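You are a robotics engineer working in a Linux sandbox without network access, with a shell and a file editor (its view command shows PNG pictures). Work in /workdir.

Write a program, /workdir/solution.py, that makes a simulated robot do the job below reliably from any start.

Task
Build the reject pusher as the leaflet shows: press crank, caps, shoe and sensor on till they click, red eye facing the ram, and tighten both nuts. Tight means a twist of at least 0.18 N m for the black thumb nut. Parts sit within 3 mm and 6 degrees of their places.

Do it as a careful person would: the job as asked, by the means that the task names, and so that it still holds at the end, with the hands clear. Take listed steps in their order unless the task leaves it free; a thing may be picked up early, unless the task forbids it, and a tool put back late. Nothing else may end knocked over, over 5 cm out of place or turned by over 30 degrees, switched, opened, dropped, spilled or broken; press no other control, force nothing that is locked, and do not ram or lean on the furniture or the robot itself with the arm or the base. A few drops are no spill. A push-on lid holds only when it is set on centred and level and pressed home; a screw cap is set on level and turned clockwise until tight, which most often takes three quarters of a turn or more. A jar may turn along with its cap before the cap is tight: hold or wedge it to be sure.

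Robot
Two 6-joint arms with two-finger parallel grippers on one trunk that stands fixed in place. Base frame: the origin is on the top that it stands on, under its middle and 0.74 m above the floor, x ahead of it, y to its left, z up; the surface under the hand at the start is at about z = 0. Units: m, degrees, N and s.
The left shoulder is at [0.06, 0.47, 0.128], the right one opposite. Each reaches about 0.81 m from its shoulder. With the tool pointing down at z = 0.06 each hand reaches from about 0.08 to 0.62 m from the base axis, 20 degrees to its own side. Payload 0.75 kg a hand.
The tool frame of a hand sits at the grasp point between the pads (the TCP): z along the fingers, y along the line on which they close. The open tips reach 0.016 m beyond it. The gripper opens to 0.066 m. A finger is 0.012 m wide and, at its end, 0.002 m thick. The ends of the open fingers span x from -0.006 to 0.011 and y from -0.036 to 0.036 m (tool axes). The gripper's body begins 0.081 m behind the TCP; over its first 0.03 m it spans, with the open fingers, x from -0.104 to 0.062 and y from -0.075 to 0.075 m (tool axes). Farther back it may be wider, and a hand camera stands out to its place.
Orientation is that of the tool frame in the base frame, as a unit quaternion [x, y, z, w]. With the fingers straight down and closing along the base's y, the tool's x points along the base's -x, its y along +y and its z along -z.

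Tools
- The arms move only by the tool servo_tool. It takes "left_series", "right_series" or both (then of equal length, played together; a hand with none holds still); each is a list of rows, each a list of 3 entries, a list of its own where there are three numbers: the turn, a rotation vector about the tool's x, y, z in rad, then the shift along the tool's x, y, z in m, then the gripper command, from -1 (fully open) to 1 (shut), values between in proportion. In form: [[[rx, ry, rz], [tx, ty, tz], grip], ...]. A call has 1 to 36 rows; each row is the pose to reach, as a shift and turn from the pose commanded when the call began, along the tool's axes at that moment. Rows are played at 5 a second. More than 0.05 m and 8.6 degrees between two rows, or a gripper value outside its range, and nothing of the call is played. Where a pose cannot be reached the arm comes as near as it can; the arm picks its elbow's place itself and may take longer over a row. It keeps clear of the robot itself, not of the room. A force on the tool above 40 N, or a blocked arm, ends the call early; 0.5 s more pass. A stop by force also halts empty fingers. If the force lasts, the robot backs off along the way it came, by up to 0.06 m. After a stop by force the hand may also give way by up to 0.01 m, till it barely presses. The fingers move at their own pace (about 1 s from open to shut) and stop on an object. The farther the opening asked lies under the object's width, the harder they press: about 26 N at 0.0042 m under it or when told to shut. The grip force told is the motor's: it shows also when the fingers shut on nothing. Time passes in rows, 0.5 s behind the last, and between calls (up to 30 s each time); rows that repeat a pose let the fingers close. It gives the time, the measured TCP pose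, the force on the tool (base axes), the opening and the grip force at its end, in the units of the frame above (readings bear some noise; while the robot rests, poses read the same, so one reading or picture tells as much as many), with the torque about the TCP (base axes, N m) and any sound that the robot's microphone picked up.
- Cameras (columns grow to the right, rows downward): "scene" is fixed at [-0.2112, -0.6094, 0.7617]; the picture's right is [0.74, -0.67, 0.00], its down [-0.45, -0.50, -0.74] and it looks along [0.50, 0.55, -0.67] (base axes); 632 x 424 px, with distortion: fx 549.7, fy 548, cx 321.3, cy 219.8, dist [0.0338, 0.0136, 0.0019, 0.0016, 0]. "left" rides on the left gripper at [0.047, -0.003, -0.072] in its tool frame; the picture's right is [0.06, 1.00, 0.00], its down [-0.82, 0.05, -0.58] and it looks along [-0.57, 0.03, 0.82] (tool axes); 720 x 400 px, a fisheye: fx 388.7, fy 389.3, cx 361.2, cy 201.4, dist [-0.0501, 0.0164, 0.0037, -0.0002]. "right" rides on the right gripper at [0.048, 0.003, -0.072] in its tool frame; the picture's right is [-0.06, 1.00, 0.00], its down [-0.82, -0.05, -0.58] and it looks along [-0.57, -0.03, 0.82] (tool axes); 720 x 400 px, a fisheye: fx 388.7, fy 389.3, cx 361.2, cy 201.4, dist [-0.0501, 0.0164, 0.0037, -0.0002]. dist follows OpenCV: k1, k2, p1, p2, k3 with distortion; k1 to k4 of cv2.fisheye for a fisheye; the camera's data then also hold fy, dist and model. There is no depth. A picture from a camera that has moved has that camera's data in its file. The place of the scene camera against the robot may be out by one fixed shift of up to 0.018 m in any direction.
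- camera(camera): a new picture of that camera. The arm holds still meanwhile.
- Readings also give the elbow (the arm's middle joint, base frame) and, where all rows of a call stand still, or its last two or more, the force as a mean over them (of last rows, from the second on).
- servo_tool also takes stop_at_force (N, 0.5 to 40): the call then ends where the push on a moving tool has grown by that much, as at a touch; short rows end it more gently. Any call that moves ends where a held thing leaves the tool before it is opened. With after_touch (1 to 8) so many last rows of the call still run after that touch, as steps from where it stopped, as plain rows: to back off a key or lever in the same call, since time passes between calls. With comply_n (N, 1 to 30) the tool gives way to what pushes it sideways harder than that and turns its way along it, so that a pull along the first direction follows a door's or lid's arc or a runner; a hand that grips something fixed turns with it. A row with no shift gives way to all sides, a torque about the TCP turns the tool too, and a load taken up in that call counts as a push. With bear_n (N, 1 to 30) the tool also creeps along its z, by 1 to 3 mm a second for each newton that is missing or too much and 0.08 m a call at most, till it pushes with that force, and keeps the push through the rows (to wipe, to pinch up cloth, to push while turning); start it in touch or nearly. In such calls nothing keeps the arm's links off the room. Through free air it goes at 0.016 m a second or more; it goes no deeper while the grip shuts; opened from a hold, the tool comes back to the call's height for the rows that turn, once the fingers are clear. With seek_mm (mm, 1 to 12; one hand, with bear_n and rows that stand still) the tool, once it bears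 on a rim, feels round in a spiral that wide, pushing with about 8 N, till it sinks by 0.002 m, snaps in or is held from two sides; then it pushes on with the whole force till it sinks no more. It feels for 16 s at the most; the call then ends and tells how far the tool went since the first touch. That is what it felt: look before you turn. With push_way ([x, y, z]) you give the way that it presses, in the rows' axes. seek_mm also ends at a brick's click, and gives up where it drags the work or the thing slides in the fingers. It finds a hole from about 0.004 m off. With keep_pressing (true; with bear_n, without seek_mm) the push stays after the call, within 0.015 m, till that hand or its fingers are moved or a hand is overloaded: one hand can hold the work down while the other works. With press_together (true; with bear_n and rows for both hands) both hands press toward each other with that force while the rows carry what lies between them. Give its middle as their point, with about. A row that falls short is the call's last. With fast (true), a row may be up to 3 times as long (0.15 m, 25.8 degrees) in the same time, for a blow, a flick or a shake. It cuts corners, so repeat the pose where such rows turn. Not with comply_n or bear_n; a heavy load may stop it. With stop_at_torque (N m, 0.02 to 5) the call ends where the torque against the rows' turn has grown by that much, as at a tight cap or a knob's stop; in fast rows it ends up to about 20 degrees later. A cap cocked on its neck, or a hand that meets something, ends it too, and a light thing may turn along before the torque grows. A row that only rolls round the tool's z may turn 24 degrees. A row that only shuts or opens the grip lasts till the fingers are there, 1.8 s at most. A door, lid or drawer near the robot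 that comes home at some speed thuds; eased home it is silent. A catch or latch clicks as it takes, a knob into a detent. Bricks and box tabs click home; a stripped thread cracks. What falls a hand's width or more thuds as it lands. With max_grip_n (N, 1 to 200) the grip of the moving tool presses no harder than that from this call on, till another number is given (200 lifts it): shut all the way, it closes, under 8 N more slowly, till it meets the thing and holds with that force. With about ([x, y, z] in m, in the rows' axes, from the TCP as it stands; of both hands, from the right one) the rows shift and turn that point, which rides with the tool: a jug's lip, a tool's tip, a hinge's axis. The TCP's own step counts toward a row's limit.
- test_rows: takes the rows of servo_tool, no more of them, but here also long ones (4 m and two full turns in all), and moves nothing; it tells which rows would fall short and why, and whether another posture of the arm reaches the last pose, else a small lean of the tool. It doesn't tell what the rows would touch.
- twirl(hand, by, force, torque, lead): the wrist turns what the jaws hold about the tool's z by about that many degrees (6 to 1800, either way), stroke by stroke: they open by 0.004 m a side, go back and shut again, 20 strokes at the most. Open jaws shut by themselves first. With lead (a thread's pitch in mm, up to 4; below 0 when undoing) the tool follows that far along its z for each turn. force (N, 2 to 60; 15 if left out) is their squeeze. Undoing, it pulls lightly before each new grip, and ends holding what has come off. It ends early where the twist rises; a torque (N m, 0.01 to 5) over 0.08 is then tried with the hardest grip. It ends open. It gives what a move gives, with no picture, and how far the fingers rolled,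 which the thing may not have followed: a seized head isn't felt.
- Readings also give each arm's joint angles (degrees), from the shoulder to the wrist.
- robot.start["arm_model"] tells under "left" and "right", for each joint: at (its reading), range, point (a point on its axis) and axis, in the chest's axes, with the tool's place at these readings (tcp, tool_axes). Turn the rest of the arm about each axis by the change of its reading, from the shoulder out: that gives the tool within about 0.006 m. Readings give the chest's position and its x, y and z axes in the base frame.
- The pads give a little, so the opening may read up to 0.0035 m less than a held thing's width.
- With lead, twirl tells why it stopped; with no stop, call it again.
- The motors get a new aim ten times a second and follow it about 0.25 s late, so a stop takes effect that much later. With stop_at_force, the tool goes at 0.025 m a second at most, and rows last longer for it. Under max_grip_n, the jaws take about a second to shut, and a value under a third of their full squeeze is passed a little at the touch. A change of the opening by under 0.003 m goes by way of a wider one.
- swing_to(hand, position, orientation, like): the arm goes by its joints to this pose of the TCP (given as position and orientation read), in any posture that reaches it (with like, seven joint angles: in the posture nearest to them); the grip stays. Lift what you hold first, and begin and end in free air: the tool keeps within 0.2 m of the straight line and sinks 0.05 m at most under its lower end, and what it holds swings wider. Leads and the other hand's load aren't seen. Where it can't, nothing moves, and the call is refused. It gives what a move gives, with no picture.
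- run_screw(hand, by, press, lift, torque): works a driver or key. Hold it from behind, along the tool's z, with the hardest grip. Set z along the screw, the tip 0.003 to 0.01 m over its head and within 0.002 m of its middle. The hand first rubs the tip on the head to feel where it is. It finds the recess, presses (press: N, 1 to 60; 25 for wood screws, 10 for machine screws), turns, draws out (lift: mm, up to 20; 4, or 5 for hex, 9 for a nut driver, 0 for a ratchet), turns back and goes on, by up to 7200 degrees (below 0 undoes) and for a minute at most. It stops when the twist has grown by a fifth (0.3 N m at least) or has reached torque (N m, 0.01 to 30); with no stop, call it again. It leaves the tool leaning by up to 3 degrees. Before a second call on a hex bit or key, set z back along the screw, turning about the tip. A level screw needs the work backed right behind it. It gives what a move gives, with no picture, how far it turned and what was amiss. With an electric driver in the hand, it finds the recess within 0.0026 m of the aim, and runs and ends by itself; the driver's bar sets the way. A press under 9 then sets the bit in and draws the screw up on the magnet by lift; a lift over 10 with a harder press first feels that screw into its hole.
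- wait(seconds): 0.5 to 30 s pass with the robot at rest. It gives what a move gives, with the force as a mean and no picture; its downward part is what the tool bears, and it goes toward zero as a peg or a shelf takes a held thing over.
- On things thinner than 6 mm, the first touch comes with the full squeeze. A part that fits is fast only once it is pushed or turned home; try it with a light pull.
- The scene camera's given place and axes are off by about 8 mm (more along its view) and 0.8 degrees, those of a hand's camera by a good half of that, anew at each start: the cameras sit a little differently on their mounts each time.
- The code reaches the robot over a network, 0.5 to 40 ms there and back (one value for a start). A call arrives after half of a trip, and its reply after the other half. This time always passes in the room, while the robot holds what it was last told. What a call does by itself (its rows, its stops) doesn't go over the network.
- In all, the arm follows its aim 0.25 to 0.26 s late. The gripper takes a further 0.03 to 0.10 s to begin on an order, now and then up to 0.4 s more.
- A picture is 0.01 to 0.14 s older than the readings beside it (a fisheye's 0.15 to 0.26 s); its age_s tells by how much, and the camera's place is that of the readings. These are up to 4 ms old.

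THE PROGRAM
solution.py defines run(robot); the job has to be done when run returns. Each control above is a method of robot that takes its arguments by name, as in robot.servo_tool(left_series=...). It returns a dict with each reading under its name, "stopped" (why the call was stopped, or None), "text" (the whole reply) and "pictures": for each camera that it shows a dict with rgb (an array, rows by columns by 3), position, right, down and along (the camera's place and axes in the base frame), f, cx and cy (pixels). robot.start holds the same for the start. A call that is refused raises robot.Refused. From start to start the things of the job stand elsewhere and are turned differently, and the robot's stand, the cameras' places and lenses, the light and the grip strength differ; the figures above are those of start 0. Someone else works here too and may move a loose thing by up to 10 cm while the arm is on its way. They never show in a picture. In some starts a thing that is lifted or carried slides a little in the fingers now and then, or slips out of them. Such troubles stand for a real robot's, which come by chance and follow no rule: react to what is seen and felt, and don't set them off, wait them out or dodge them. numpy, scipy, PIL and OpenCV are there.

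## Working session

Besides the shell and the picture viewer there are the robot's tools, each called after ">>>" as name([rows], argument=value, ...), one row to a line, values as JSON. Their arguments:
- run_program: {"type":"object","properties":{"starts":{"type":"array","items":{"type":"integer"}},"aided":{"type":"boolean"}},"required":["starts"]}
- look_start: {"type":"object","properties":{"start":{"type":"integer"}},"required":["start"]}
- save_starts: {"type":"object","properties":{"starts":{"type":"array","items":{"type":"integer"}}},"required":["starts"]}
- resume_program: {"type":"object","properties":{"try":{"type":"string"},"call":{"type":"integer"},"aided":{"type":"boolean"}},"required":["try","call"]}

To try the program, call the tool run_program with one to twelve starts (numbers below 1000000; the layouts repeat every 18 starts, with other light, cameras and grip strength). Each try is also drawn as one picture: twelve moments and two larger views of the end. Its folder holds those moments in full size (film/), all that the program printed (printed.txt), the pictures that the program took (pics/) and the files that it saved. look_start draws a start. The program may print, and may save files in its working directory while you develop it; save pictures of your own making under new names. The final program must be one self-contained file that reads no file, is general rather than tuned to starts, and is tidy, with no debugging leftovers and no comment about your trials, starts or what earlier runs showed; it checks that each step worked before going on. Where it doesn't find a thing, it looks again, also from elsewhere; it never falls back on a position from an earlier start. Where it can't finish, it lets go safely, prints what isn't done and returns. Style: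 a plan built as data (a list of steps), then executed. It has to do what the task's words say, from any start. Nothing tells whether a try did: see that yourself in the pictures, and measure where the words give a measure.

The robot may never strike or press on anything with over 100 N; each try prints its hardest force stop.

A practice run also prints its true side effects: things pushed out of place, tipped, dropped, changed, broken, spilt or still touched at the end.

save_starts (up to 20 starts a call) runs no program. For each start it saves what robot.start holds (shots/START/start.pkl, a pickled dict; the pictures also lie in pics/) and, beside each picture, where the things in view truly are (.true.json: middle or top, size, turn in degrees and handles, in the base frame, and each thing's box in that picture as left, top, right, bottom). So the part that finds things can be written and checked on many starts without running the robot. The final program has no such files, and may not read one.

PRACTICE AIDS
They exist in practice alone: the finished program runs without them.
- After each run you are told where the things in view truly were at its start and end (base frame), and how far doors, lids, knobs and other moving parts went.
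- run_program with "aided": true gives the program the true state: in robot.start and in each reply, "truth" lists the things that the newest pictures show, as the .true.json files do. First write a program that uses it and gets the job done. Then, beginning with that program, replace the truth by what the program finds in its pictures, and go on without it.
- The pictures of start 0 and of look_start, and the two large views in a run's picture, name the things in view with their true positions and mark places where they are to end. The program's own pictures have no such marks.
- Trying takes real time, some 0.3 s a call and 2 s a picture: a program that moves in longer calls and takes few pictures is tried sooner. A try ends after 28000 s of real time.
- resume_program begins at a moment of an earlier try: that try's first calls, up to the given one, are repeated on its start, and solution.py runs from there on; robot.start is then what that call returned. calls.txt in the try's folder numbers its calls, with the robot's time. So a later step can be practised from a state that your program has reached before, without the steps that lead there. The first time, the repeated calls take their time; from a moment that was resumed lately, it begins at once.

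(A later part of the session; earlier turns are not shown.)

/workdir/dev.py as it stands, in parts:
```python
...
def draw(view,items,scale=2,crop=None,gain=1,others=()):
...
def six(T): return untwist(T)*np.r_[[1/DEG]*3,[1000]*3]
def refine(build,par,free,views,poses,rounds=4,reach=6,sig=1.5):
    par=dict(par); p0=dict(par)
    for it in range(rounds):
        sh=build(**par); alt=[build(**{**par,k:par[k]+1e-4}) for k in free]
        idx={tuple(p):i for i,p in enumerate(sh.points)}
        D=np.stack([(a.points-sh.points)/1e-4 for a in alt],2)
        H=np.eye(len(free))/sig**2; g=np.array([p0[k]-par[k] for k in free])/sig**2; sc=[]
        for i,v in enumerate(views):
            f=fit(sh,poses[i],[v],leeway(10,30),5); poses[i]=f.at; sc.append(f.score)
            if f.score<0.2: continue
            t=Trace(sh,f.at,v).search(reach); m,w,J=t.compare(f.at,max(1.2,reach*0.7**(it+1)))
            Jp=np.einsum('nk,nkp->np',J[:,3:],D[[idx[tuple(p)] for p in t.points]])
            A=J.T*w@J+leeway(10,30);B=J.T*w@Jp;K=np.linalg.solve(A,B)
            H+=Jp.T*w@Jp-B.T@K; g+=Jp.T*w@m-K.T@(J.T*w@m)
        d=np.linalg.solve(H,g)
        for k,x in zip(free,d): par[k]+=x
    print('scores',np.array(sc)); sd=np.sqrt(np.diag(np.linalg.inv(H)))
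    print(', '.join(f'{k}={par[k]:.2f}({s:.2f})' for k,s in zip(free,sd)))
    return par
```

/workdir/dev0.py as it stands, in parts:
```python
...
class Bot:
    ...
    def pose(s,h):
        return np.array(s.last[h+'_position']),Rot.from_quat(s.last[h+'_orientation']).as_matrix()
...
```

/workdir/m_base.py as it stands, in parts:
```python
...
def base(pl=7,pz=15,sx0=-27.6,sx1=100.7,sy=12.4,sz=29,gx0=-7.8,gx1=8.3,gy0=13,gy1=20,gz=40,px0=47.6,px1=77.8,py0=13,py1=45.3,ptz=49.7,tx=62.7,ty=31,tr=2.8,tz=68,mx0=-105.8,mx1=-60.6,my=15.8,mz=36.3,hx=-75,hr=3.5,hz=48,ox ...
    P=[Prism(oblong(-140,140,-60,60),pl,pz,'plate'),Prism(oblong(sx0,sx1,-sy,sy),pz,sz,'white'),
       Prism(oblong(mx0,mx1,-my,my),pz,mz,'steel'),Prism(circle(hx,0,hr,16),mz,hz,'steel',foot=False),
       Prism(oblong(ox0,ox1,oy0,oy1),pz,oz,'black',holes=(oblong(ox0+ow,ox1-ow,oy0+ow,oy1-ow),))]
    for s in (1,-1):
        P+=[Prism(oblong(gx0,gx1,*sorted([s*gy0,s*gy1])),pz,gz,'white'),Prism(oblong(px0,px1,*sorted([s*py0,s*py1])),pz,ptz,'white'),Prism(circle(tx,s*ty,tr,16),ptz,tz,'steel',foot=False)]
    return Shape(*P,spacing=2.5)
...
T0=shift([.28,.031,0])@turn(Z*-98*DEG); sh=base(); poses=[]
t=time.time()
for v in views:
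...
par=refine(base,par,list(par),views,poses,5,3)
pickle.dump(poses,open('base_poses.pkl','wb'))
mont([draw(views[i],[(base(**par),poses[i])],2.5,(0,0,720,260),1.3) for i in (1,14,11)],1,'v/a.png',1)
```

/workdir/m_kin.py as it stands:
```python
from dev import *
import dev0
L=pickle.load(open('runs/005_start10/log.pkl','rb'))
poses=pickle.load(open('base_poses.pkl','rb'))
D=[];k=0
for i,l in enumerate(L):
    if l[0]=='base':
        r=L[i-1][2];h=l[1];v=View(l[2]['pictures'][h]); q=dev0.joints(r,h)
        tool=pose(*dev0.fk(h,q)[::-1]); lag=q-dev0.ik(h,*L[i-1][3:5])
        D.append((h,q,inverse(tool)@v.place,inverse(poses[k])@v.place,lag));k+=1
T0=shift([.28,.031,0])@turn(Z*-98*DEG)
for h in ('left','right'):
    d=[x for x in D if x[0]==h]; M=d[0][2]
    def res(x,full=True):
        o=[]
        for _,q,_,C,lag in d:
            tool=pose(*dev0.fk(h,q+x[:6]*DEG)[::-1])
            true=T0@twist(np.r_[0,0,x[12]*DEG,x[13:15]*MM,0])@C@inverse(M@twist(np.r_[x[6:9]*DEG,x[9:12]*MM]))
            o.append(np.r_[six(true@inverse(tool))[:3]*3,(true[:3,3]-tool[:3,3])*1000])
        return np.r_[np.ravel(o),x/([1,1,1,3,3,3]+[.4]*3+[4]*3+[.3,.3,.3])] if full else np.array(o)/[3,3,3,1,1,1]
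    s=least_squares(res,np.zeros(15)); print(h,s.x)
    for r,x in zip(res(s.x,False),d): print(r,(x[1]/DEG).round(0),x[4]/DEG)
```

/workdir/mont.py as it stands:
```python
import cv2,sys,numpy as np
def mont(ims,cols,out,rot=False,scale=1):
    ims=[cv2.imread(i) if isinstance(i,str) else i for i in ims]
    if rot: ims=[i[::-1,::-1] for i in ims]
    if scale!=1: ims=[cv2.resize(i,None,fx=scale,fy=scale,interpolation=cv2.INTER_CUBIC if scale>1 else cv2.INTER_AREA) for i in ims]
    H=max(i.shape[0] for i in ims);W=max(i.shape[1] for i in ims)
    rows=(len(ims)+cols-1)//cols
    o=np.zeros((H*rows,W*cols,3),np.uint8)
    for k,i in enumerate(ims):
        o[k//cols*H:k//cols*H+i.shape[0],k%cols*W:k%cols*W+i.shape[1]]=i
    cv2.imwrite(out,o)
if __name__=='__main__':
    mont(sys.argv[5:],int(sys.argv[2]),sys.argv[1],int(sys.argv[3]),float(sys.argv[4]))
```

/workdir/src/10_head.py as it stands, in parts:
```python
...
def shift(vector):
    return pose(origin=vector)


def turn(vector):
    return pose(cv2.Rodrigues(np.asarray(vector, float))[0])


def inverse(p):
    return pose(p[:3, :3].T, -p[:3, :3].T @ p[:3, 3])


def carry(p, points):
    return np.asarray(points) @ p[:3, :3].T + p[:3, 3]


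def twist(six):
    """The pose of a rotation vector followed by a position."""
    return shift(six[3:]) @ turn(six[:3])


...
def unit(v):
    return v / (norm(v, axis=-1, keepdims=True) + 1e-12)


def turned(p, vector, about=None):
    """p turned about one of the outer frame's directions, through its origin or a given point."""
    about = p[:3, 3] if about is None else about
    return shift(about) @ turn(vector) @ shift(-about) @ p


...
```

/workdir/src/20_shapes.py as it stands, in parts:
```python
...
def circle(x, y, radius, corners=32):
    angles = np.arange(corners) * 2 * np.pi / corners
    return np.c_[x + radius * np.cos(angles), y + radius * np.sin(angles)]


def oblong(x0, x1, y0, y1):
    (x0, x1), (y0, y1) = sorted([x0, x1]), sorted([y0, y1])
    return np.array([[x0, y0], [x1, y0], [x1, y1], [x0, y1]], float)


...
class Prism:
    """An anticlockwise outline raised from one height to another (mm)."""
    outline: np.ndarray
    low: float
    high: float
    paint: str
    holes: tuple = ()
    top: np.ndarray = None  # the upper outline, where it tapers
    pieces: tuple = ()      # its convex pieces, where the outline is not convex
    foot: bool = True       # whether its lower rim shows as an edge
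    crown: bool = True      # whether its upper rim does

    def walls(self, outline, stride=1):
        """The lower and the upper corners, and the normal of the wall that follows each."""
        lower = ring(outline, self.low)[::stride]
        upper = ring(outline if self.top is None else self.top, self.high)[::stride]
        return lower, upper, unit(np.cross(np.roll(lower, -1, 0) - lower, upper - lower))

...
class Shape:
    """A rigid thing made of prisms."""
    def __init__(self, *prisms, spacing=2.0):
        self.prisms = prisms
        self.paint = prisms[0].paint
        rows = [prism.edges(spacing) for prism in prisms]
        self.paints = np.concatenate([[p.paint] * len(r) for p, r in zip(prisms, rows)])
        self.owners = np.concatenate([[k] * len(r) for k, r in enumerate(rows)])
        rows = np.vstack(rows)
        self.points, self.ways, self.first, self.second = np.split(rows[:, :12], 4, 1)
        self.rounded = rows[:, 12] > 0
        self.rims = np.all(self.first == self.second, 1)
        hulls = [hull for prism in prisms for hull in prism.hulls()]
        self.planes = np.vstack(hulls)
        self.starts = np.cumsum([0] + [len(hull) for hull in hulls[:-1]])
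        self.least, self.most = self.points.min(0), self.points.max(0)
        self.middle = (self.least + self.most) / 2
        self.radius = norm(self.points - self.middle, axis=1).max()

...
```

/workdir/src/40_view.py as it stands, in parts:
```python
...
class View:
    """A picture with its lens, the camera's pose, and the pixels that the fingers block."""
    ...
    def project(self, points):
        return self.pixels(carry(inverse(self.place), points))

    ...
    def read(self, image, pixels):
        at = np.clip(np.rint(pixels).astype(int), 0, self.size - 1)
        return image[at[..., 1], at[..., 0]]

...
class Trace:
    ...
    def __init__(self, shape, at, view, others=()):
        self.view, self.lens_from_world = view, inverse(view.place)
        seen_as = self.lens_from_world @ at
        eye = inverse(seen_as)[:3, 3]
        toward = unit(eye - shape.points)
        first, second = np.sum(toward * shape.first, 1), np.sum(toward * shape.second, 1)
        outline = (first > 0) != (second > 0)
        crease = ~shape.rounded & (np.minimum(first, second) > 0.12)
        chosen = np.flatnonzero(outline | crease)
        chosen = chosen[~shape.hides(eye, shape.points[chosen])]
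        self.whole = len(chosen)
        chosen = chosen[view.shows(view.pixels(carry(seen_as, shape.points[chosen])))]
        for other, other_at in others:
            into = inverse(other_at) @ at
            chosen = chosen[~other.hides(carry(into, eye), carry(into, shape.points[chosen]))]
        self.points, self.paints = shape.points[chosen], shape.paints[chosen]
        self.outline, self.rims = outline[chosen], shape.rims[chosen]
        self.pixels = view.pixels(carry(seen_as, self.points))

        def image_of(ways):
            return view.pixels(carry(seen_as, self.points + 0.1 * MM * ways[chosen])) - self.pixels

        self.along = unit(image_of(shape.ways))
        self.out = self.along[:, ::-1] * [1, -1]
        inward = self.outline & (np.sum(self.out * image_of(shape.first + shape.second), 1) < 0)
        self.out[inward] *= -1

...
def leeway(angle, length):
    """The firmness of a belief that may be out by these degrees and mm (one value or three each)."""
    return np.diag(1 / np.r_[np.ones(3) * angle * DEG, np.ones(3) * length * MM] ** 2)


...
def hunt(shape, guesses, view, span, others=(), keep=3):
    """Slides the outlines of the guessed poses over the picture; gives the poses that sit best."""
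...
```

```bash
cd /workdir && python m_kin.py; cat > t.py <<'E'
from dev import *
import dev0
for h in ('left','right'):
    A=[]
    for f in glob.glob('runs/00[256]*/log.pkl'):
        L=pickle.load(open(f,'rb'))
        for i,l in enumerate(L):
            if l[0]!='move' and l[1]==h and L[i-1][0]=='move':
                r=L[i-1][2]; tool=pose(Rotation.from_quat(r[h+'_orientation']).as_matrix(),r[h+'_position'])
                A.append(six(inverse(tool)@View(l[2]['pictures'][h]).place))
    A=np.array(A); print(h,len(A),np.median(A,0).round(3).tolist(),A.std(0))
    T=twist(np.median(A,0)/np.r_[[1/DEG]*3,[1000]*3]); print(Rotation.from_matrix(T[:3,:3]).as_euler('ZYZ',degrees=True))
E
python t.py
```

```text
left [ 0.05 -0.4   0.14 -0.37 -0.01 -2.72 -0.53  0.19  0.1  -2.8   0.12 -1.76 -0.21  0.01  0.03]
[-0.11 -0.13  0.06  0.11  0.38  0.45] [-60.  20.  82.   0.  78. -60.] [-0.03 -0.21 -0.52  0.1   0.63 -0.03]
[-0.04  0.19 -0.08 -0.16 -0.61  0.45] [-76.  15. 100.  28.  63. -88.] [ 0.13  1.48 -0.3  -0.03  0.28  0.3 ]
[ 0.   -0.16  0.11 -0.25 -0.   -0.13] [-53.  27.  66. -15.  99. -54.] [-0.36 -0.39  0.21  0.61  0.03 -0.16]
[-0.28 -0.02  0.05 -0.67  0.28  0.74] [ -62.   23.   80.    0.   78. -112.] [ 0.13  1.8  -0.46  0.1   0.36  0.23]
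[-0.04  0.41  0.14  0.56  0.56 -0.37] [ -64.   34.   62.    5.   93. -154.] [ 0.04 -0.22  0.19  0.22 -0.06  0.36]
[ 0.13  0.05 -0.08 -0.23  0.08 -0.73] [-60.  19.  86.   2.  68. 169.] [-0.2   1.75 -0.59  0.51  0.48 -0.22]
[ 0.04 -0.36  0.14 -0.58 -0.21 -1.  ] [-60.  18.  88.   0.  75. -10.] [-0.08  1.61 -0.45  0.5   0.04  0.12]
[ 0.01 -0.15  0.02 -0.03 -0.06  0.49] [-54.  11. 101.  -6.  62.  38.] [-0.29  1.41 -0.39  0.72  0.46 -0.52]
[ 0.23 -0.02 -0.13  0.39 -0.44  0.69] [-62.  20.  81.  10.  83.  66.] [-0.09 -0.23  0.26  0.33  0.28 -0.61]
[ 0.12  0.36 -0.08  0.49  0.19 -0.4 ] [-57.  23.  78.   0.  79. 123.] [-0.21 -0.32  0.24  0.5   0.18 -0.11]
right [ 1.33 -0.41 -0.02 -1.66 -1.71  0.53 -0.11 -0.18 -0.11 -0.51 -4.31 -0.44  0.18 -0.07  0.05]
[ 0.01 -0.03  0.03  0.63 -0.44 -0.03] [65. 29. 66.  0. 84. 65.] [-0.04 -0.72 -0.51  0.1   0.53 -0.04]
[-0.13  0.1  -0.16 -0.59  0.25 -0.71] [ 80.  25.  85. -27.  70.  89.] [ 0.08  1.33 -0.25 -0.15  0.3   0.06]
[ 0.22 -0.33  0.15 -0.53 -0.6  -0.06] [ 58.  37.  47.  17. 105.  61.] [ 0.13 -1.02  0.61 -0.2  -0.29  0.26]
[-0.19 -0.14 -0.03 -0.29  0.37  0.03] [65. 27. 73.  0. 81. 16.] [-0.05  1.57 -0.51 -0.    0.54  0.25]
[-0.07  0.    0.01 -0.06  0.01  0.41] [ 61.  18.  89.   5.  65. -31.] [ 0.08  1.31 -0.33 -0.13  0.25  0.24]
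[-0.    0.04  0.03 -0.21  0.1   0.66] [ 66.  30.  64.  -9.  90. -63.] [-0.05 -0.82  0.42 -0.14 -0.06  0.31]
[ 0.14 -0.1   0.09  0.01 -0.01  0.37] [ 67.  31.  63.  -0.  85. 116.] [-0.09 -0.72 -0.02 -0.1   0.15 -0.29]
[-0.07 -0.04 -0.05  0.08 -0.31 -0.78] [ 68.  50.  31.  -4. 107. 157.] [-0.06 -0.46 -0.28  0.    0.19 -0.23]
[ 0.19 -0.01 -0.05  0.17 -0.22 -0.07] [  65.   28.   70.   -3.   73. -164.] [ 0.12  1.6  -0.55 -0.07  0.39  0.24]
[ 0.05  0.1  -0.15  0.09  0.12 -0.13] [  62.   32.   62.   -0.   85. -118.] [ 0.09 -1.18  0.95 -0.2  -0.47 -0.11]
left 64 [-28.076, -26.455, 83.613, 47.606, -2.759, -72.057] [0.09 0.09 0.07 0.36 0.43 0.18]
[176.58  35.1  -90.02]
right 70 [-26.835, -28.526, 90.208, 47.423, 2.832, -72.05] [0.08 0.07 0.06 0.28 0.24 0.17]
[-176.54   35.08  -90.04]
```

```bash
cd /workdir && cat > t.py <<'E'
from dev import *
ims=[]
for s in (1,9,15):
    L=pickle.load(open(f'runs/006_start{s}/log.pkl','rb'))
    for l in L:
        if isinstance(l[0],tuple) and 'ram' not in l[0][0]:
            v=View(l[2]['pictures'][l[1]]); c=v.project(np.array(l[0][1])).astype(int)
            im=cv2.getRectSubPix(v.rgb.astype(np.uint8),(130,130),(float(c[0]),float(c[1])))[:,:,::-1]
            ims.append(im)
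L=pickle.load(open('runs/005_start10/log.pkl','rb'))
truth=eval(open('runs/005_start10/log.txt').readline())
for tag in ('cap','nut','sensor'):
    t=[t for t in truth if tag in t['name']][0]
    for l in [l for l in L if l[0]==tag][:4]:
        v=View(l[2]['pictures'][l[1]]); c=v.project(np.array(t['centre']))
        ims.append(cv2.getRectSubPix(v.rgb.astype(np.uint8),(130,130),(float(c[0]),float(c[1])))[:,:,::-1])
mont(ims,7,'v/a.png',1,1.6)
E
python t.py
```

```text
(no output)
```

View /workdir/v/a.png

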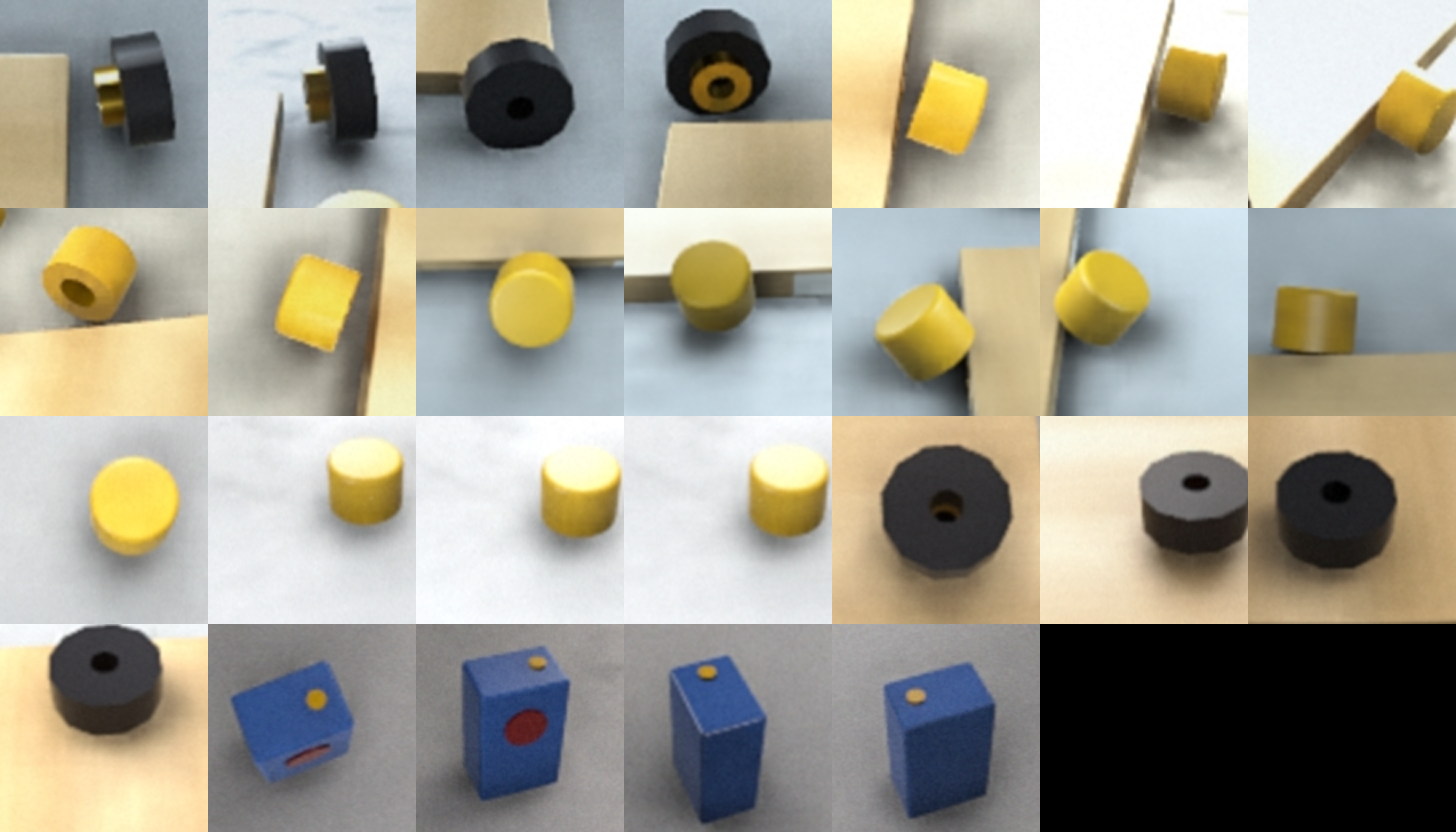

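```bash
cd /workdir && cat > m_parts2.py <<'E'
from dev import *
import inspect
def sensor(a=10,b=7,h=32,lx=5,ly=0,lr=2,lh=32.6): return Shape(Prism(oblong(-a,a,-b,b),0,h,'blue'),Prism(circle(lx,ly,lr,16),h,lh,'yellow'),spacing=1)
def crank(r=30,h=12,px=0,py=20,pr=4,pz=28,hr=4.2,hf=2.6):
    d=circle(0,0,hr,16); d[:,1]=np.maximum(d[:,1],-hf)
    return Shape(Prism(circle(0,0,r,64),0,h,'pink',holes=(d,)),Prism(circle(px,py,pr,16),h,pz,'steel'),spacing=1)
def ram(a=67,b=12,h=20,px=-55.5,pr=4,pz=36,gx=55,g=5,gz=36):
    return Shape(Prism(oblong(-a,a,-b,b),0,h,'green'),Prism(circle(px,0,pr,16),h,pz,'steel'),Prism(oblong(gx-g,gx+g,-g,g),h,gz,'green'),spacing=1)
def nut(r=13,h=15,l=5,hr=3.2,br=7): return Shape(Prism(circle(0,0,r,12),l,h,'black',holes=(circle(0,0,hr),)),Prism(circle(0,0,br,12),0,l,'steel',holes=(circle(0,0,hr),),crown=False),spacing=1)
def cap(r=9,h=13,c=.7,hr=4.1): return Shape(Prism(circle(0,0,r,48),0,h-c,'yellow',holes=(circle(0,0,hr),)),Prism(circle(0,0,r,48),h-c,h,'yellow',top=circle(0,0,r-c,48),foot=False),spacing=1)
def link(a=50,b=9,h=8,hx=40,hr=4.6): return Shape(Prism(oblong(-a,a,-b,b),0,h,'purple',holes=(circle(hx,0,hr),circle(-hx,0,hr))),spacing=1)
def bridge(b=45,a=15,h=10,hy=31,hr=3.6): return Shape(Prism(oblong(-a,a,-b,b),0,h,'white',holes=(circle(0,hy,hr),circle(0,-hy,hr))),spacing=1)
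def shoe(b=26,a=19,h=20,v=4.2,e=21,hx=-7,g=5.3):
    return Shape(Prism(np.array([(-a,-b),(a,-b),(a,-e),(v,0),(a,e),(a,b),(-a,b)],float),0,h,'pink',holes=(oblong(hx-g,hx+g,-g,g),),pieces=(np.array([(-a,-b),(a,-b),(a,-e),(v,0),(-a,1)],float),np.array([(-a,-1),(v,0),(a,e),(a,b),(-a,b)],float))),spacing=1)
L=pickle.load(open('runs/005_start10/log.pkl','rb'))
truth=eval(open('runs/005_start10/log.txt').readline())
fm=np.zeros((400,720),np.uint8)
cv2.fillPoly(fm,[np.array([(0,185),(70,190),(245,110),(252,190),(195,400),(0,400)]),np.array([(720,215),(650,205),(485,125),(483,175),(545,400),(720,400)])],1)
ims=[]
for tag,build in (('sensor',sensor),('crank',crank),('green ram',ram),('link',link),('bridge',bridge),('nut',nut),('cap',cap),('shoe',shoe)):
    t=[t for t in truth if tag in t['name']][0]
    T0=shift([*t['centre'][:2],t['foot_top_z'][0]])@turn(Z*t['yaw']*DEG)
    par={k:v.default for k,v in inspect.signature(build).parameters.items()}
    views=[View(l[2]['pictures'][l[1]]) for l in L if l[0]==tag]; poses=[]; sh=build()
    for v in views:
        v.blocked=fm>0
        c=hunt(sh,[shift(Z*dz)@turned(T0,Z*a*DEG) for a in (-3,0,3) for dz in (-.006,0,.006)],v,60)
        poses.append(max((fit(sh,g,[v],leeway(3,20),10) for g in c),key=lambda f:f.score,default=Fit(T0)).at)
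    if tag in('nut','cap'):
      for s in (1,9,15):
        for l in pickle.load(open(f'runs/006_start{s}/log.pkl','rb')):
            if isinstance(l[0],tuple) and tag in l[0][0]:
                v=View(l[2]['pictures'][l[1]]); v.blocked=fm>0
                c=hunt(sh,[shift(np.array(l[0][1])+Z*dz)@turn(Z*a*DEG)@turn(X*(33 if s==15 else 90)*DEG)@shift(-sh.middle) for a in range(0,360,10) for dz in (-.008,0,.008)],v,60,keep=10)
                f=max((fit(sh,g,[v],leeway(10,20),8) for g in c),key=lambda f:f.score); views.append(v); poses.append(f.at)
    print(tag); par=refine(build,par,list(par)[1:],views,poses,8,4,2)
    for i in (1,-2):
        c=views[i].project(carry(poses[i],sh.middle)); w=int(sh.radius*3200)+10
        ims.append(cv2.resize(draw(views[i],[(build(**par),poses[i])],380/(2*w) if w<95 else 2,(c[0]-w,c[1]-w,c[0]+w,c[1]+w),1.2),(380,380)))
mont(ims,4,'v/a.png',1)
E
python m_parts2.py
```

```text
sensor
scores [0.74 0.77 0.78 0.74]
b=6.90(0.04), h=31.81(0.25), lx=5.24(0.10), ly=-0.01(0.10), lr=1.72(0.07), lh=33.27(0.31)
crank
scores [0.79 0.75 0.76 0.75 0.71]
h=11.94(0.09), px=-0.17(0.30), py=19.95(0.10), pr=3.92(0.04), pz=27.49(0.20), hr=4.10(0.04), hf=2.61(0.10)
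green ram
scores [0.63 0.59 0.6  0.59 0.61]
b=11.85(0.03), h=18.81(0.16), px=-55.34(0.09), pr=3.96(0.03), pz=35.09(0.25), gx=54.49(0.09), g=4.80(0.03), gz=34.76(0.23)
link
scores [0.73 0.86 0.82 0.76 0.62]
b=8.99(0.03), h=7.66(0.08), hx=40.12(0.07), hr=4.52(0.03)
bridge
scores [0.9  0.41 0.82 0.86]
a=15.02(0.03), h=9.62(0.13), hy=31.14(0.05), hr=3.50(0.03)
nut
scores [0.81 0.9  0.87 0.91 0.9  0.69 0.51 0.53 0.41]
h=15.54(0.11), l=5.40(0.09), hr=3.12(0.03), br=7.55(0.08)
cap
scores [0.57 0.35 0.32 0.33 0.83 0.44 0.49 0.74 0.81 0.56 0.43 0.56 0.57 0.62]
h=12.87(0.09), c=0.04(0.04), hr=4.22(0.09)
shoe
scores [0.   0.69 0.85 0.77]
a=19.03(0.05), h=20.15(0.09), v=4.15(0.10), e=21.03(0.12), hx=-6.98(0.07), g=5.24(0.04)
```

```bash
cd /workdir && python - <<'E'
s=open('src/20_shapes.py').read()
s=s.replace("""    foot: bool = True  ""","""    bevel: float = 0.0      # the radius to which its square edges are rounded
    foot: bool = True  """)
s=s.replace("""        self.rims = np.all(self.first == self.second, 1)
""","""        self.rims = np.all(self.first == self.second, 1)
        square = np.abs(np.sum(self.first * self.second, 1)) < 0.1
        self.bevels = np.array([prism.bevel * MM for prism in prisms])[self.owners] * square
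""")
open('src/20_shapes.py','w').write(s)
s=open('src/40_view.py').read()
s=s.replace("""        self.points, self.paints = shape.points[chosen], shape.paints[chosen]
        self.outline, self.rims = outline[chosen], shape.rims[chosen]
""","""        self.chosen, self.paints = chosen, shape.paints[chosen]
        self.outline, self.rims = outline[chosen], shape.rims[chosen]
        corner = shape.first[chosen] + shape.second[chosen]
        grazed = unit(np.cross(toward[chosen], shape.ways[chosen]))
        grazed = np.where(self.outline[:, None], grazed * np.sign(np.sum(grazed * corner, 1))[:, None], unit(corner))
        self.points = shape.points[chosen] + shape.bevels[chosen, None] * (grazed - corner)
""")
open('src/40_view.py','w').write(s)
s=open('dev.py').read()
s=s.replace("D[[idx[tuple(p)] for p in t.points]]","D[t.chosen]")
open('dev.py','w').write(s)
s=open('m_parts2.py').read()
s=s[:s.index("    print(tag); par=refine")]+'''    for bv in (0,.5,1,1.5):
        def b2(**k):
            P=build(**k).prisms
            if tag=='cap': P=[Prism(circle(0,0,9,48),0,k['h'],'yellow')]
            for p in P:
                if p.paint==P[0].paint: p.bevel=bv
            return Shape(*P,spacing=1)
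        print(tag,bv,end=' '); refine(b2,par,list(par)[1:],views,poses,5,3,2)
'''
open('t.py','w').write(s)
E
python t.py | sed 's/([0-9.]*)//g'
```

```text
sensor 0 scores [0.74 0.77 0.78 0.74]
b=6.90, h=31.80, lx=5.24, ly=-0.01, lr=1.72, lh=33.27
sensor 0.5 scores [0.77 0.77 0.78 0.74]
b=6.96, h=31.77, lx=5.17, ly=0.02, lr=1.71, lh=33.08
sensor 1 scores [0.77 0.76 0.77 0.73]
b=7.01, h=31.72, lx=5.11, ly=0.05, lr=1.69, lh=32.88
sensor 1.5 scores [0.76 0.76 0.77 0.72]
b=7.07, h=31.68, lx=5.03, ly=0.06, lr=1.69, lh=32.69
crank 0 scores [0.79 0.75 0.75 0.75 0.71]
h=11.94, px=-0.08, py=19.93, pr=3.93, pz=27.52, hr=4.10, hf=2.61
crank 0.5 scores [0.79 0.74 0.75 0.74 0.7 ]
h=12.23, px=-0.13, py=19.88, pr=3.92, pz=27.72, hr=4.08, hf=2.62
crank 1 scores [0.78 0.71 0.73 0.72 0.69]
h=12.53, px=-0.14, py=19.81, pr=3.91, pz=27.93, hr=4.06, hf=2.63
crank 1.5 scores [0.77 0.68 0.71 0.69 0.66]
h=12.82, px=0.16, py=19.94, pr=3.91, pz=27.98, hr=4.04, hf=2.62
green ram 0 scores [0.63 0.6  0.6  0.59 0.6 ]
b=11.86, h=18.82, px=-55.34, pr=3.98, pz=34.96, gx=54.67, g=4.82, gz=34.74
green ram 0.5 scores [0.65 0.61 0.61 0.59 0.62]
b=11.96, h=19.22, px=-55.22, pr=3.97, pz=35.33, gx=54.41, g=4.92, gz=35.25
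green ram 1 scores [0.65 0.61 0.62 0.58 0.62]
b=12.05, h=19.67, px=-55.11, pr=3.97, pz=35.73, gx=54.23, g=5.01, gz=35.82
green ram 1.5 scores [0.65 0.6  0.62 0.58 0.63]
b=12.13, h=20.13, px=-55.04, pr=3.96, pz=36.11, gx=53.88, g=5.10, gz=36.44
link 0 scores [0.73 0.86 0.82 0.76 0.62]
b=8.99, h=7.66, hx=40.12, hr=4.52
link 0.5 scores [0.74 0.86 0.83 0.76 0.63]
b=9.04, h=7.97, hx=39.99, hr=4.51
link 1 scores [0.85 0.84 0.83 0.75 0.63]
b=9.09, h=8.28, hx=39.86, hr=4.50
link 1.5 scores [0.85 0.81 0.81 0.74 0.62]
b=9.13, h=8.61, hx=39.73, hr=4.50
bridge 0 scores [0.9  0.41 0.82 0.86]
a=15.02, h=9.63, hy=31.14, hr=3.50
bridge 0.5 scores [0.9  0.41 0.81 0.85]
a=15.08, h=9.93, hy=31.04, hr=3.49
bridge 1 scores [0.9  0.41 0.79 0.83]
a=15.14, h=10.27, hy=30.94, hr=3.48
bridge 1.5 scores [0.89 0.41 0.78 0.81]
a=15.19, h=10.60, hy=30.85, hr=3.46
nut 0 scores [0.81 0.91 0.87 0.91 0.9  0.7  0.49 0.51 0.39]
h=15.44, l=5.32, hr=3.12, br=7.40
nut 0.5 scores [0.78 0.89 0.86 0.91 0.89 0.71 0.51 0.52 0.42]
h=15.81, l=5.32, hr=3.10, br=7.41
nut 1 scores [0.76 0.86 0.83 0.88 0.86 0.69 0.55 0.52 0.45]
h=16.10, l=5.27, hr=3.08, br=7.38
nut 1.5 scores [0.78 0.81 0.78 0.84 0.81 0.63 0.6  0.51 0.46]
h=16.36, l=5.19, hr=3.05, br=7.32
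cap 0 scores [0.87 0.56 0.54 0.54 0.82 0.61 0.61 0.71 0.81 0.86 0.63 0.78 0.79 0.73]
h=12.75, c=0.70, hr=4.10
cap 0.5 scores [0.89 0.57 0.55 0.55 0.77 0.62 0.63 0.74 0.86 0.86 0.65 0.78 0.81 0.73]
h=13.08, c=0.70, hr=4.10
cap 1 scores [0.87 0.58 0.56 0.57 0.73 0.61 0.64 0.81 0.84 0.82 0.66 0.8  0.83 0.78]
h=13.38, c=0.70, hr=4.10
cap 1.5 scores [0.86 0.57 0.55 0.57 0.8  0.63 0.62 0.85 0.8  0.77 0.68 0.78 0.83 0.73]
h=13.55, c=0.70, hr=4.10
shoe 0 scores [0.   0.69 0.85 0.77]
a=19.03, h=20.15, v=4.15, e=21.04, hx=-6.98, g=5.24
shoe 0.5 scores [0.   0.67 0.85 0.75]
a=19.03, h=20.39, v=4.28, e=20.94, hx=-7.00, g=5.22
shoe 1 scores [0.   0.63 0.82 0.73]
a=19.03, h=20.65, v=4.42, e=20.85, hx=-7.04, g=5.20
shoe 1.5 scores [0.   0.59 0.79 0.72]
a=19.06, h=20.92, v=4.55, e=20.75, hx=-7.11, g=5.17
```

```bash
cd /workdir && cat > t.py <<'E'
s=open('m_base.py').read()
exec(s[:s.index('t=time.time()')])
poses=pickle.load(open('base_poses.pkl','rb'))
for v in views: v.blocked=fm>0
for pb,wb in ((0,0),(1,0),(1,.5),(2,.5)):
    def b2(**k):
        P=base(**k).prisms
        for p in P: p.bevel={'plate':pb,'white':wb}.get(p.paint,0)
        P[2].bevel=wb
        return Shape(*P,spacing=2.5)
    print(pb,wb); refine(b2,par,list(par),views,poses,4,3)
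E
python t.py | sed 's/([0-9.]*)//g'; python - <<'E'
from dev import *
L=pickle.load(open('runs/005_start10/log.pkl','rb'))
V=[l[2]['pictures'][l[1]]['rgb'][:260,:,::-1] for l in L if l[0]=='base']
mont([V[1],V[7],V[14]],1,'v/a.png',1,1.8)
E
```

```text
0 0
scores [0.63 0.63 0.61 0.63 0.66 0.62 0.58 0.6  0.66 0.68 0.68 0.56 0.61 0.67 0.65 0.63 0.69 0.71 0.71 0.65]
pl=4.98, pz=15.27, sx0=-27.66, sx1=100.60, sy=12.39, sz=29.22, gx0=-7.82, gx1=8.33, gy0=12.86, gy1=20.19, gz=40.41, px0=47.49, px1=77.74, py0=12.84, py1=45.34, ptz=49.95, tx=62.75, ty=31.13, tr=2.87, tz=68.02, mx0=-105.90, mx1=-60.68, my=15.83, mz=36.29, hx=-75.05, hr=3.37, hz=48.62, ox0=-33.26, ox1=-6.55, oy0=31.02, oy1=51.61, oz=27.62, ow=3.02
1 0
scores [0.63 0.64 0.62 0.63 0.67 0.63 0.59 0.59 0.66 0.69 0.69 0.56 0.61 0.68 0.66 0.64 0.7  0.71 0.71 0.65]
pl=5.11, pz=15.40, sx0=-27.58, sx1=100.27, sy=12.36, sz=29.19, gx0=-7.79, gx1=8.30, gy0=12.80, gy1=20.12, gz=40.38, px0=47.31, px1=77.46, py0=12.77, py1=45.16, ptz=49.89, tx=62.54, ty=31.01, tr=2.83, tz=67.99, mx0=-105.55, mx1=-60.47, my=15.79, mz=36.27, hx=-74.85, hr=3.36, hz=48.57, ox0=-33.15, ox1=-6.51, oy0=30.87, oy1=51.41, oz=27.59, ow=3.03
1 0.5
scores [0.64 0.65 0.62 0.63 0.67 0.63 0.6  0.6  0.67 0.69 0.68 0.57 0.62 0.68 0.68 0.65 0.7  0.72 0.71 0.66]
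pl=5.20, pz=15.22, sx0=-27.67, sx1=100.27, sy=12.43, sz=29.29, gx0=-7.91, gx1=8.38, gy0=12.73, gy1=20.19, gz=40.46, px0=47.15, px1=77.47, py0=12.68, py1=45.22, ptz=49.98, tx=62.46, ty=30.99, tr=2.82, tz=67.96, mx0=-105.61, mx1=-60.34, my=15.86, mz=36.31, hx=-74.87, hr=3.39, hz=48.49, ox0=-33.14, ox1=-6.54, oy0=30.86, oy1=51.39, oz=27.50, ow=3.02
2 0.5
scores [0.64 0.65 0.63 0.63 0.67 0.63 0.6  0.59 0.67 0.69 0.69 0.57 0.62 0.69 0.69 0.66 0.71 0.72 0.71 0.66]
pl=5.80, pz=15.29, sx0=-27.58, sx1=99.99, sy=12.41, sz=29.18, gx0=-7.86, gx1=8.37, gy0=12.68, gy1=20.14, gz=40.37, px0=47.01, px1=77.24, py0=12.61, py1=45.06, ptz=49.86, tx=62.29, ty=30.90, tr=2.77, tz=67.90, mx0=-105.26, mx1=-60.12, my=15.82, mz=36.23, hx=-74.65, hr=3.40, hz=48.39, ox0=-33.03, ox1=-6.48, oy0=30.72, oy1=51.21, oz=27.38, ow=3.02
```

View /workdir/v/a.png

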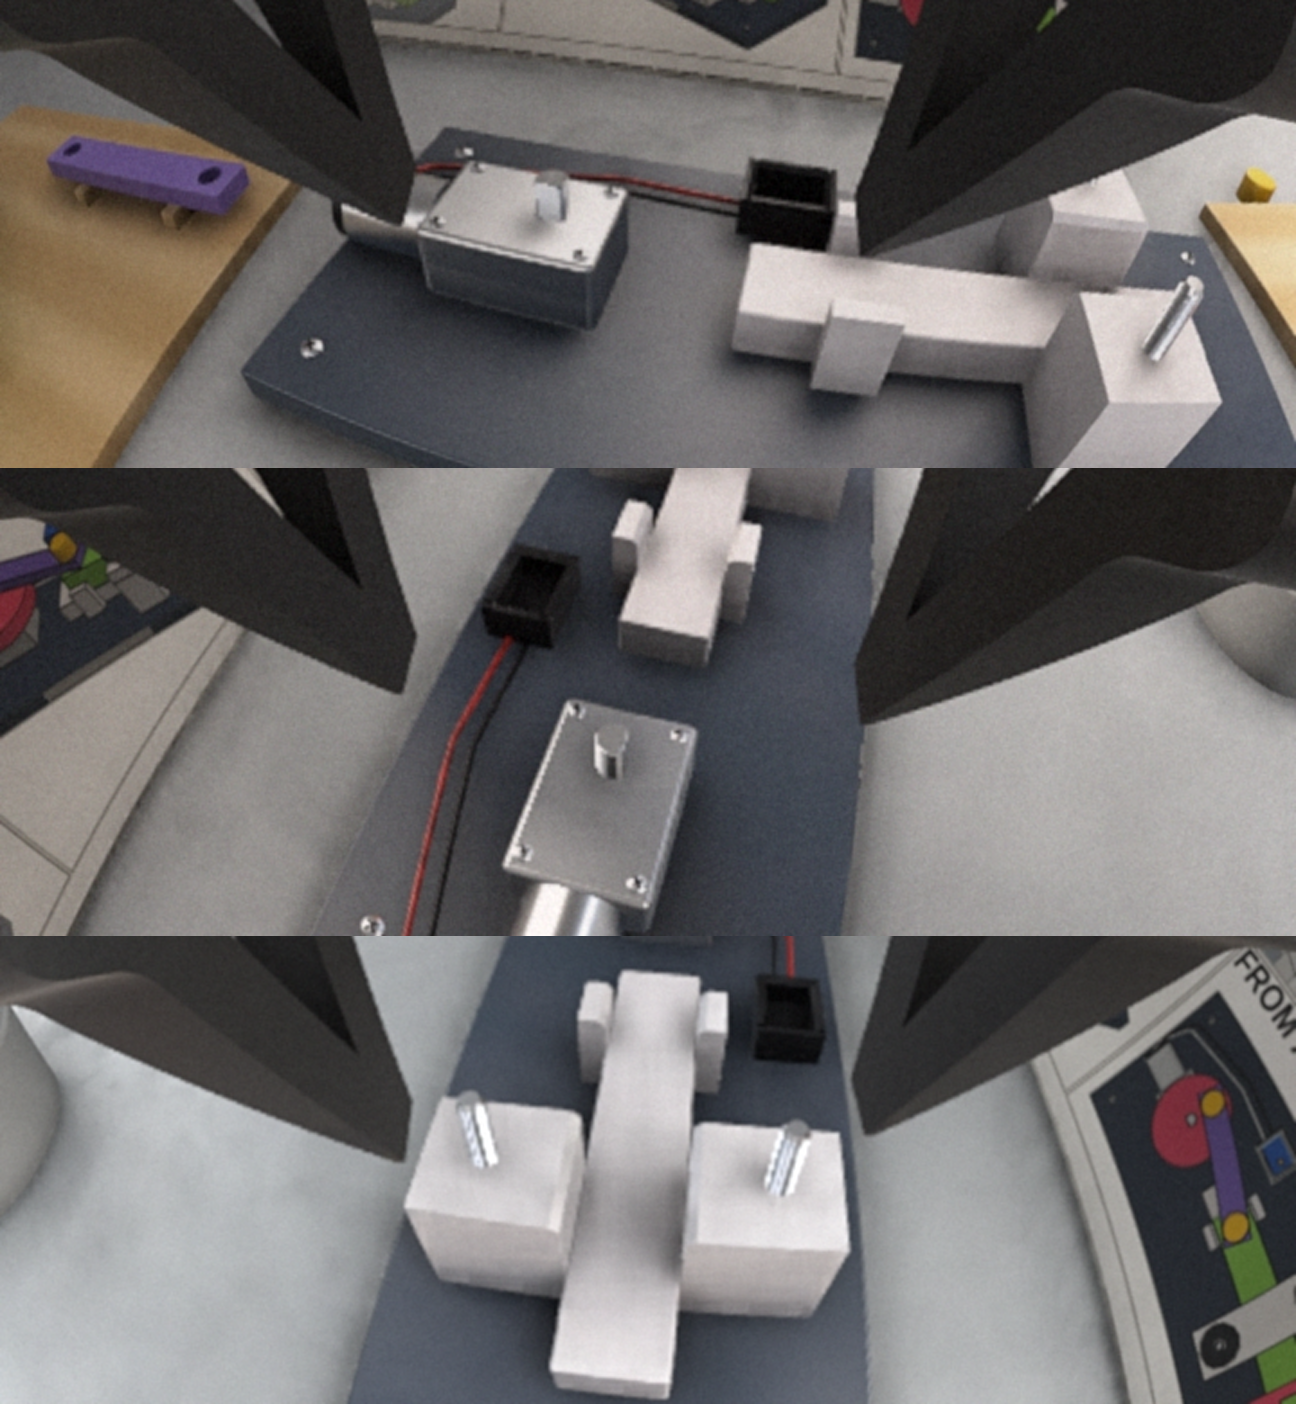

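```bash
cd /workdir && cat > t.py <<'E'
from dev import *
import inspect
def dee(x,r,flat): return np.maximum(circle(x,0,r,16),[-1e3,-flat])
def base(pl=5.1,pz=15.3,sx0=-27.6,sx1=100.3,sy=12.4,sz=29.2,gx0=-7.8,gx1=8.3,gy0=12.6,gy1=20.1,gz=40.4,gc=2.5,gd=3,px0=47.3,px1=77.5,py0=12.6,py1=45.2,ptz=49.9,pc=2.5,pd=3,tx=62.5,ty=31,tr=2.9,tz=68,mx0=-105.6,mx1=-60.4,my=15.9,mz=36.3,hx=-75,hr=3.8,hf=2.4,hz=48.5,ox0=-33.15,ox1=-6.5,oy0=30.9,oy1=51.4,oz=27.6,ow=3):
    P=[Prism(oblong(-140,140,-60,60),pl,pz,'plate',bevel=1),Prism(oblong(sx0,sx1,-sy,sy),pz,sz,'white'),
       Prism(oblong(mx0,mx1,-my,my),pz,mz,'steel',bevel=1.5),Prism(dee(hx,hr,hf),mz,hz,'steel',foot=False,bevel=.8),
       Prism(oblong(ox0,ox1,oy0,oy1),pz,oz,'black',holes=(oblong(ox0+ow,ox1-ow,oy0+ow,oy1-ow),))]
    for s in (1,-1):
        P+=[Prism(oblong(gx0,gx1,s*gy0,s*gy1),pz,gz-gd,'white',crown=False),Prism(oblong(gx0,gx1,s*gy0,s*gy1),gz-gd,gz,'white',top=oblong(gx0,gx1,s*(gy0+gc),s*gy1),foot=False),
            Prism(oblong(px0,px1,s*py0,s*py1),pz,ptz-pd,'white',crown=False),Prism(oblong(px0,px1,s*py0,s*py1),ptz-pd,ptz,'white',top=oblong(px0,px1,s*(py0+pc),s*py1),foot=False),Prism(circle(tx,s*ty,tr,16),ptz,tz,'steel',foot=False,bevel=.8)]
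    return Shape(*P,spacing=2.5)
par={k:v.default for k,v in inspect.signature(base).parameters.items()}
L=pickle.load(open('runs/005_start10/log.pkl','rb'))
views=[View(l[2]['pictures'][l[1]]) for l in L if l[0]=='base']
fm=np.zeros((400,720),np.uint8)
cv2.fillPoly(fm,[np.array([(0,185),(70,190),(245,110),(252,190),(195,400),(0,400)]),np.array([(720,215),(650,205),(485,125),(483,175),(545,400),(720,400)])],1)
poses=pickle.load(open('base_poses.pkl','rb'))
for v in views: v.blocked=fm>0
par=refine(base,par,list(par),views,poses,6,4)
ims=[]
for i,c in ((7,(-75,0,42)),(1,(-75,0,42)),(14,(62,31,58)),(1,(62,-31,58)),(7,(-20,41,27)),(1,(-20,41,27))):
    p=views[i].project(carry(poses[i],np.array(c)*MM)); ims.append(cv2.getRectSubPix((255*(views[i].rgb/255)**(.5 if c[0]==-20 else 1)).astype(np.uint8),(80,80),tuple(map(float,p)))[:,:,::-1])
L=pickle.load(open('runs/006_start1/log.pkl','rb'))
mont(ims,6,'v/a.png',1,3)
mont([(255*(l[2]['pictures'][l[1]]['rgb']/255)**.6).astype(np.uint8)[:,130:600,::-1] for l in L if l[0]=='other'],3,'v/b.png',1,1)
cv2.imwrite('v/a.png',np.vstack([cv2.imread('v/a.png')[:,:1410],cv2.imread('v/b.png')]))
E
python t.py
```

```text
scores [0.65 0.67 0.61 0.63 0.67 0.63 0.61 0.59 0.67 0.71 0.71 0.62 0.61 0.69 0.67 0.66 0.72 0.73 0.71 0.68]
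pl=4.58(0.55), pz=15.37(0.50), sx0=-27.62(0.08), sx1=100.24(0.08), sy=12.36(0.02), sz=29.15(0.50), gx0=-7.84(0.08), gx1=8.25(0.08), gy0=12.74(0.07), gy1=20.12(0.03), gz=40.42(0.50), gc=1.69(0.09), gd=3.23(0.60), px0=47.27(0.07), px1=77.42(0.07), py0=12.71(0.05), py1=45.16(0.03), ptz=49.88(0.50), pc=1.77(0.07), pd=2.53(0.47), tx=62.44(0.08), ty=31.12(0.04), tr=2.95(0.02), tz=68.19(0.50), mx0=-105.96(0.09), mx1=-60.16(0.08), my=16.06(0.02), mz=36.57(0.50), hx=-75.23(0.10), hr=3.81(0.04), hf=3.07(0.10), hz=48.57(0.51), ox0=-33.20(0.08), ox1=-6.55(0.08), oy0=30.87(0.04), oy1=51.42(0.05), oz=27.56(0.50), ow=3.04(0.05)
```

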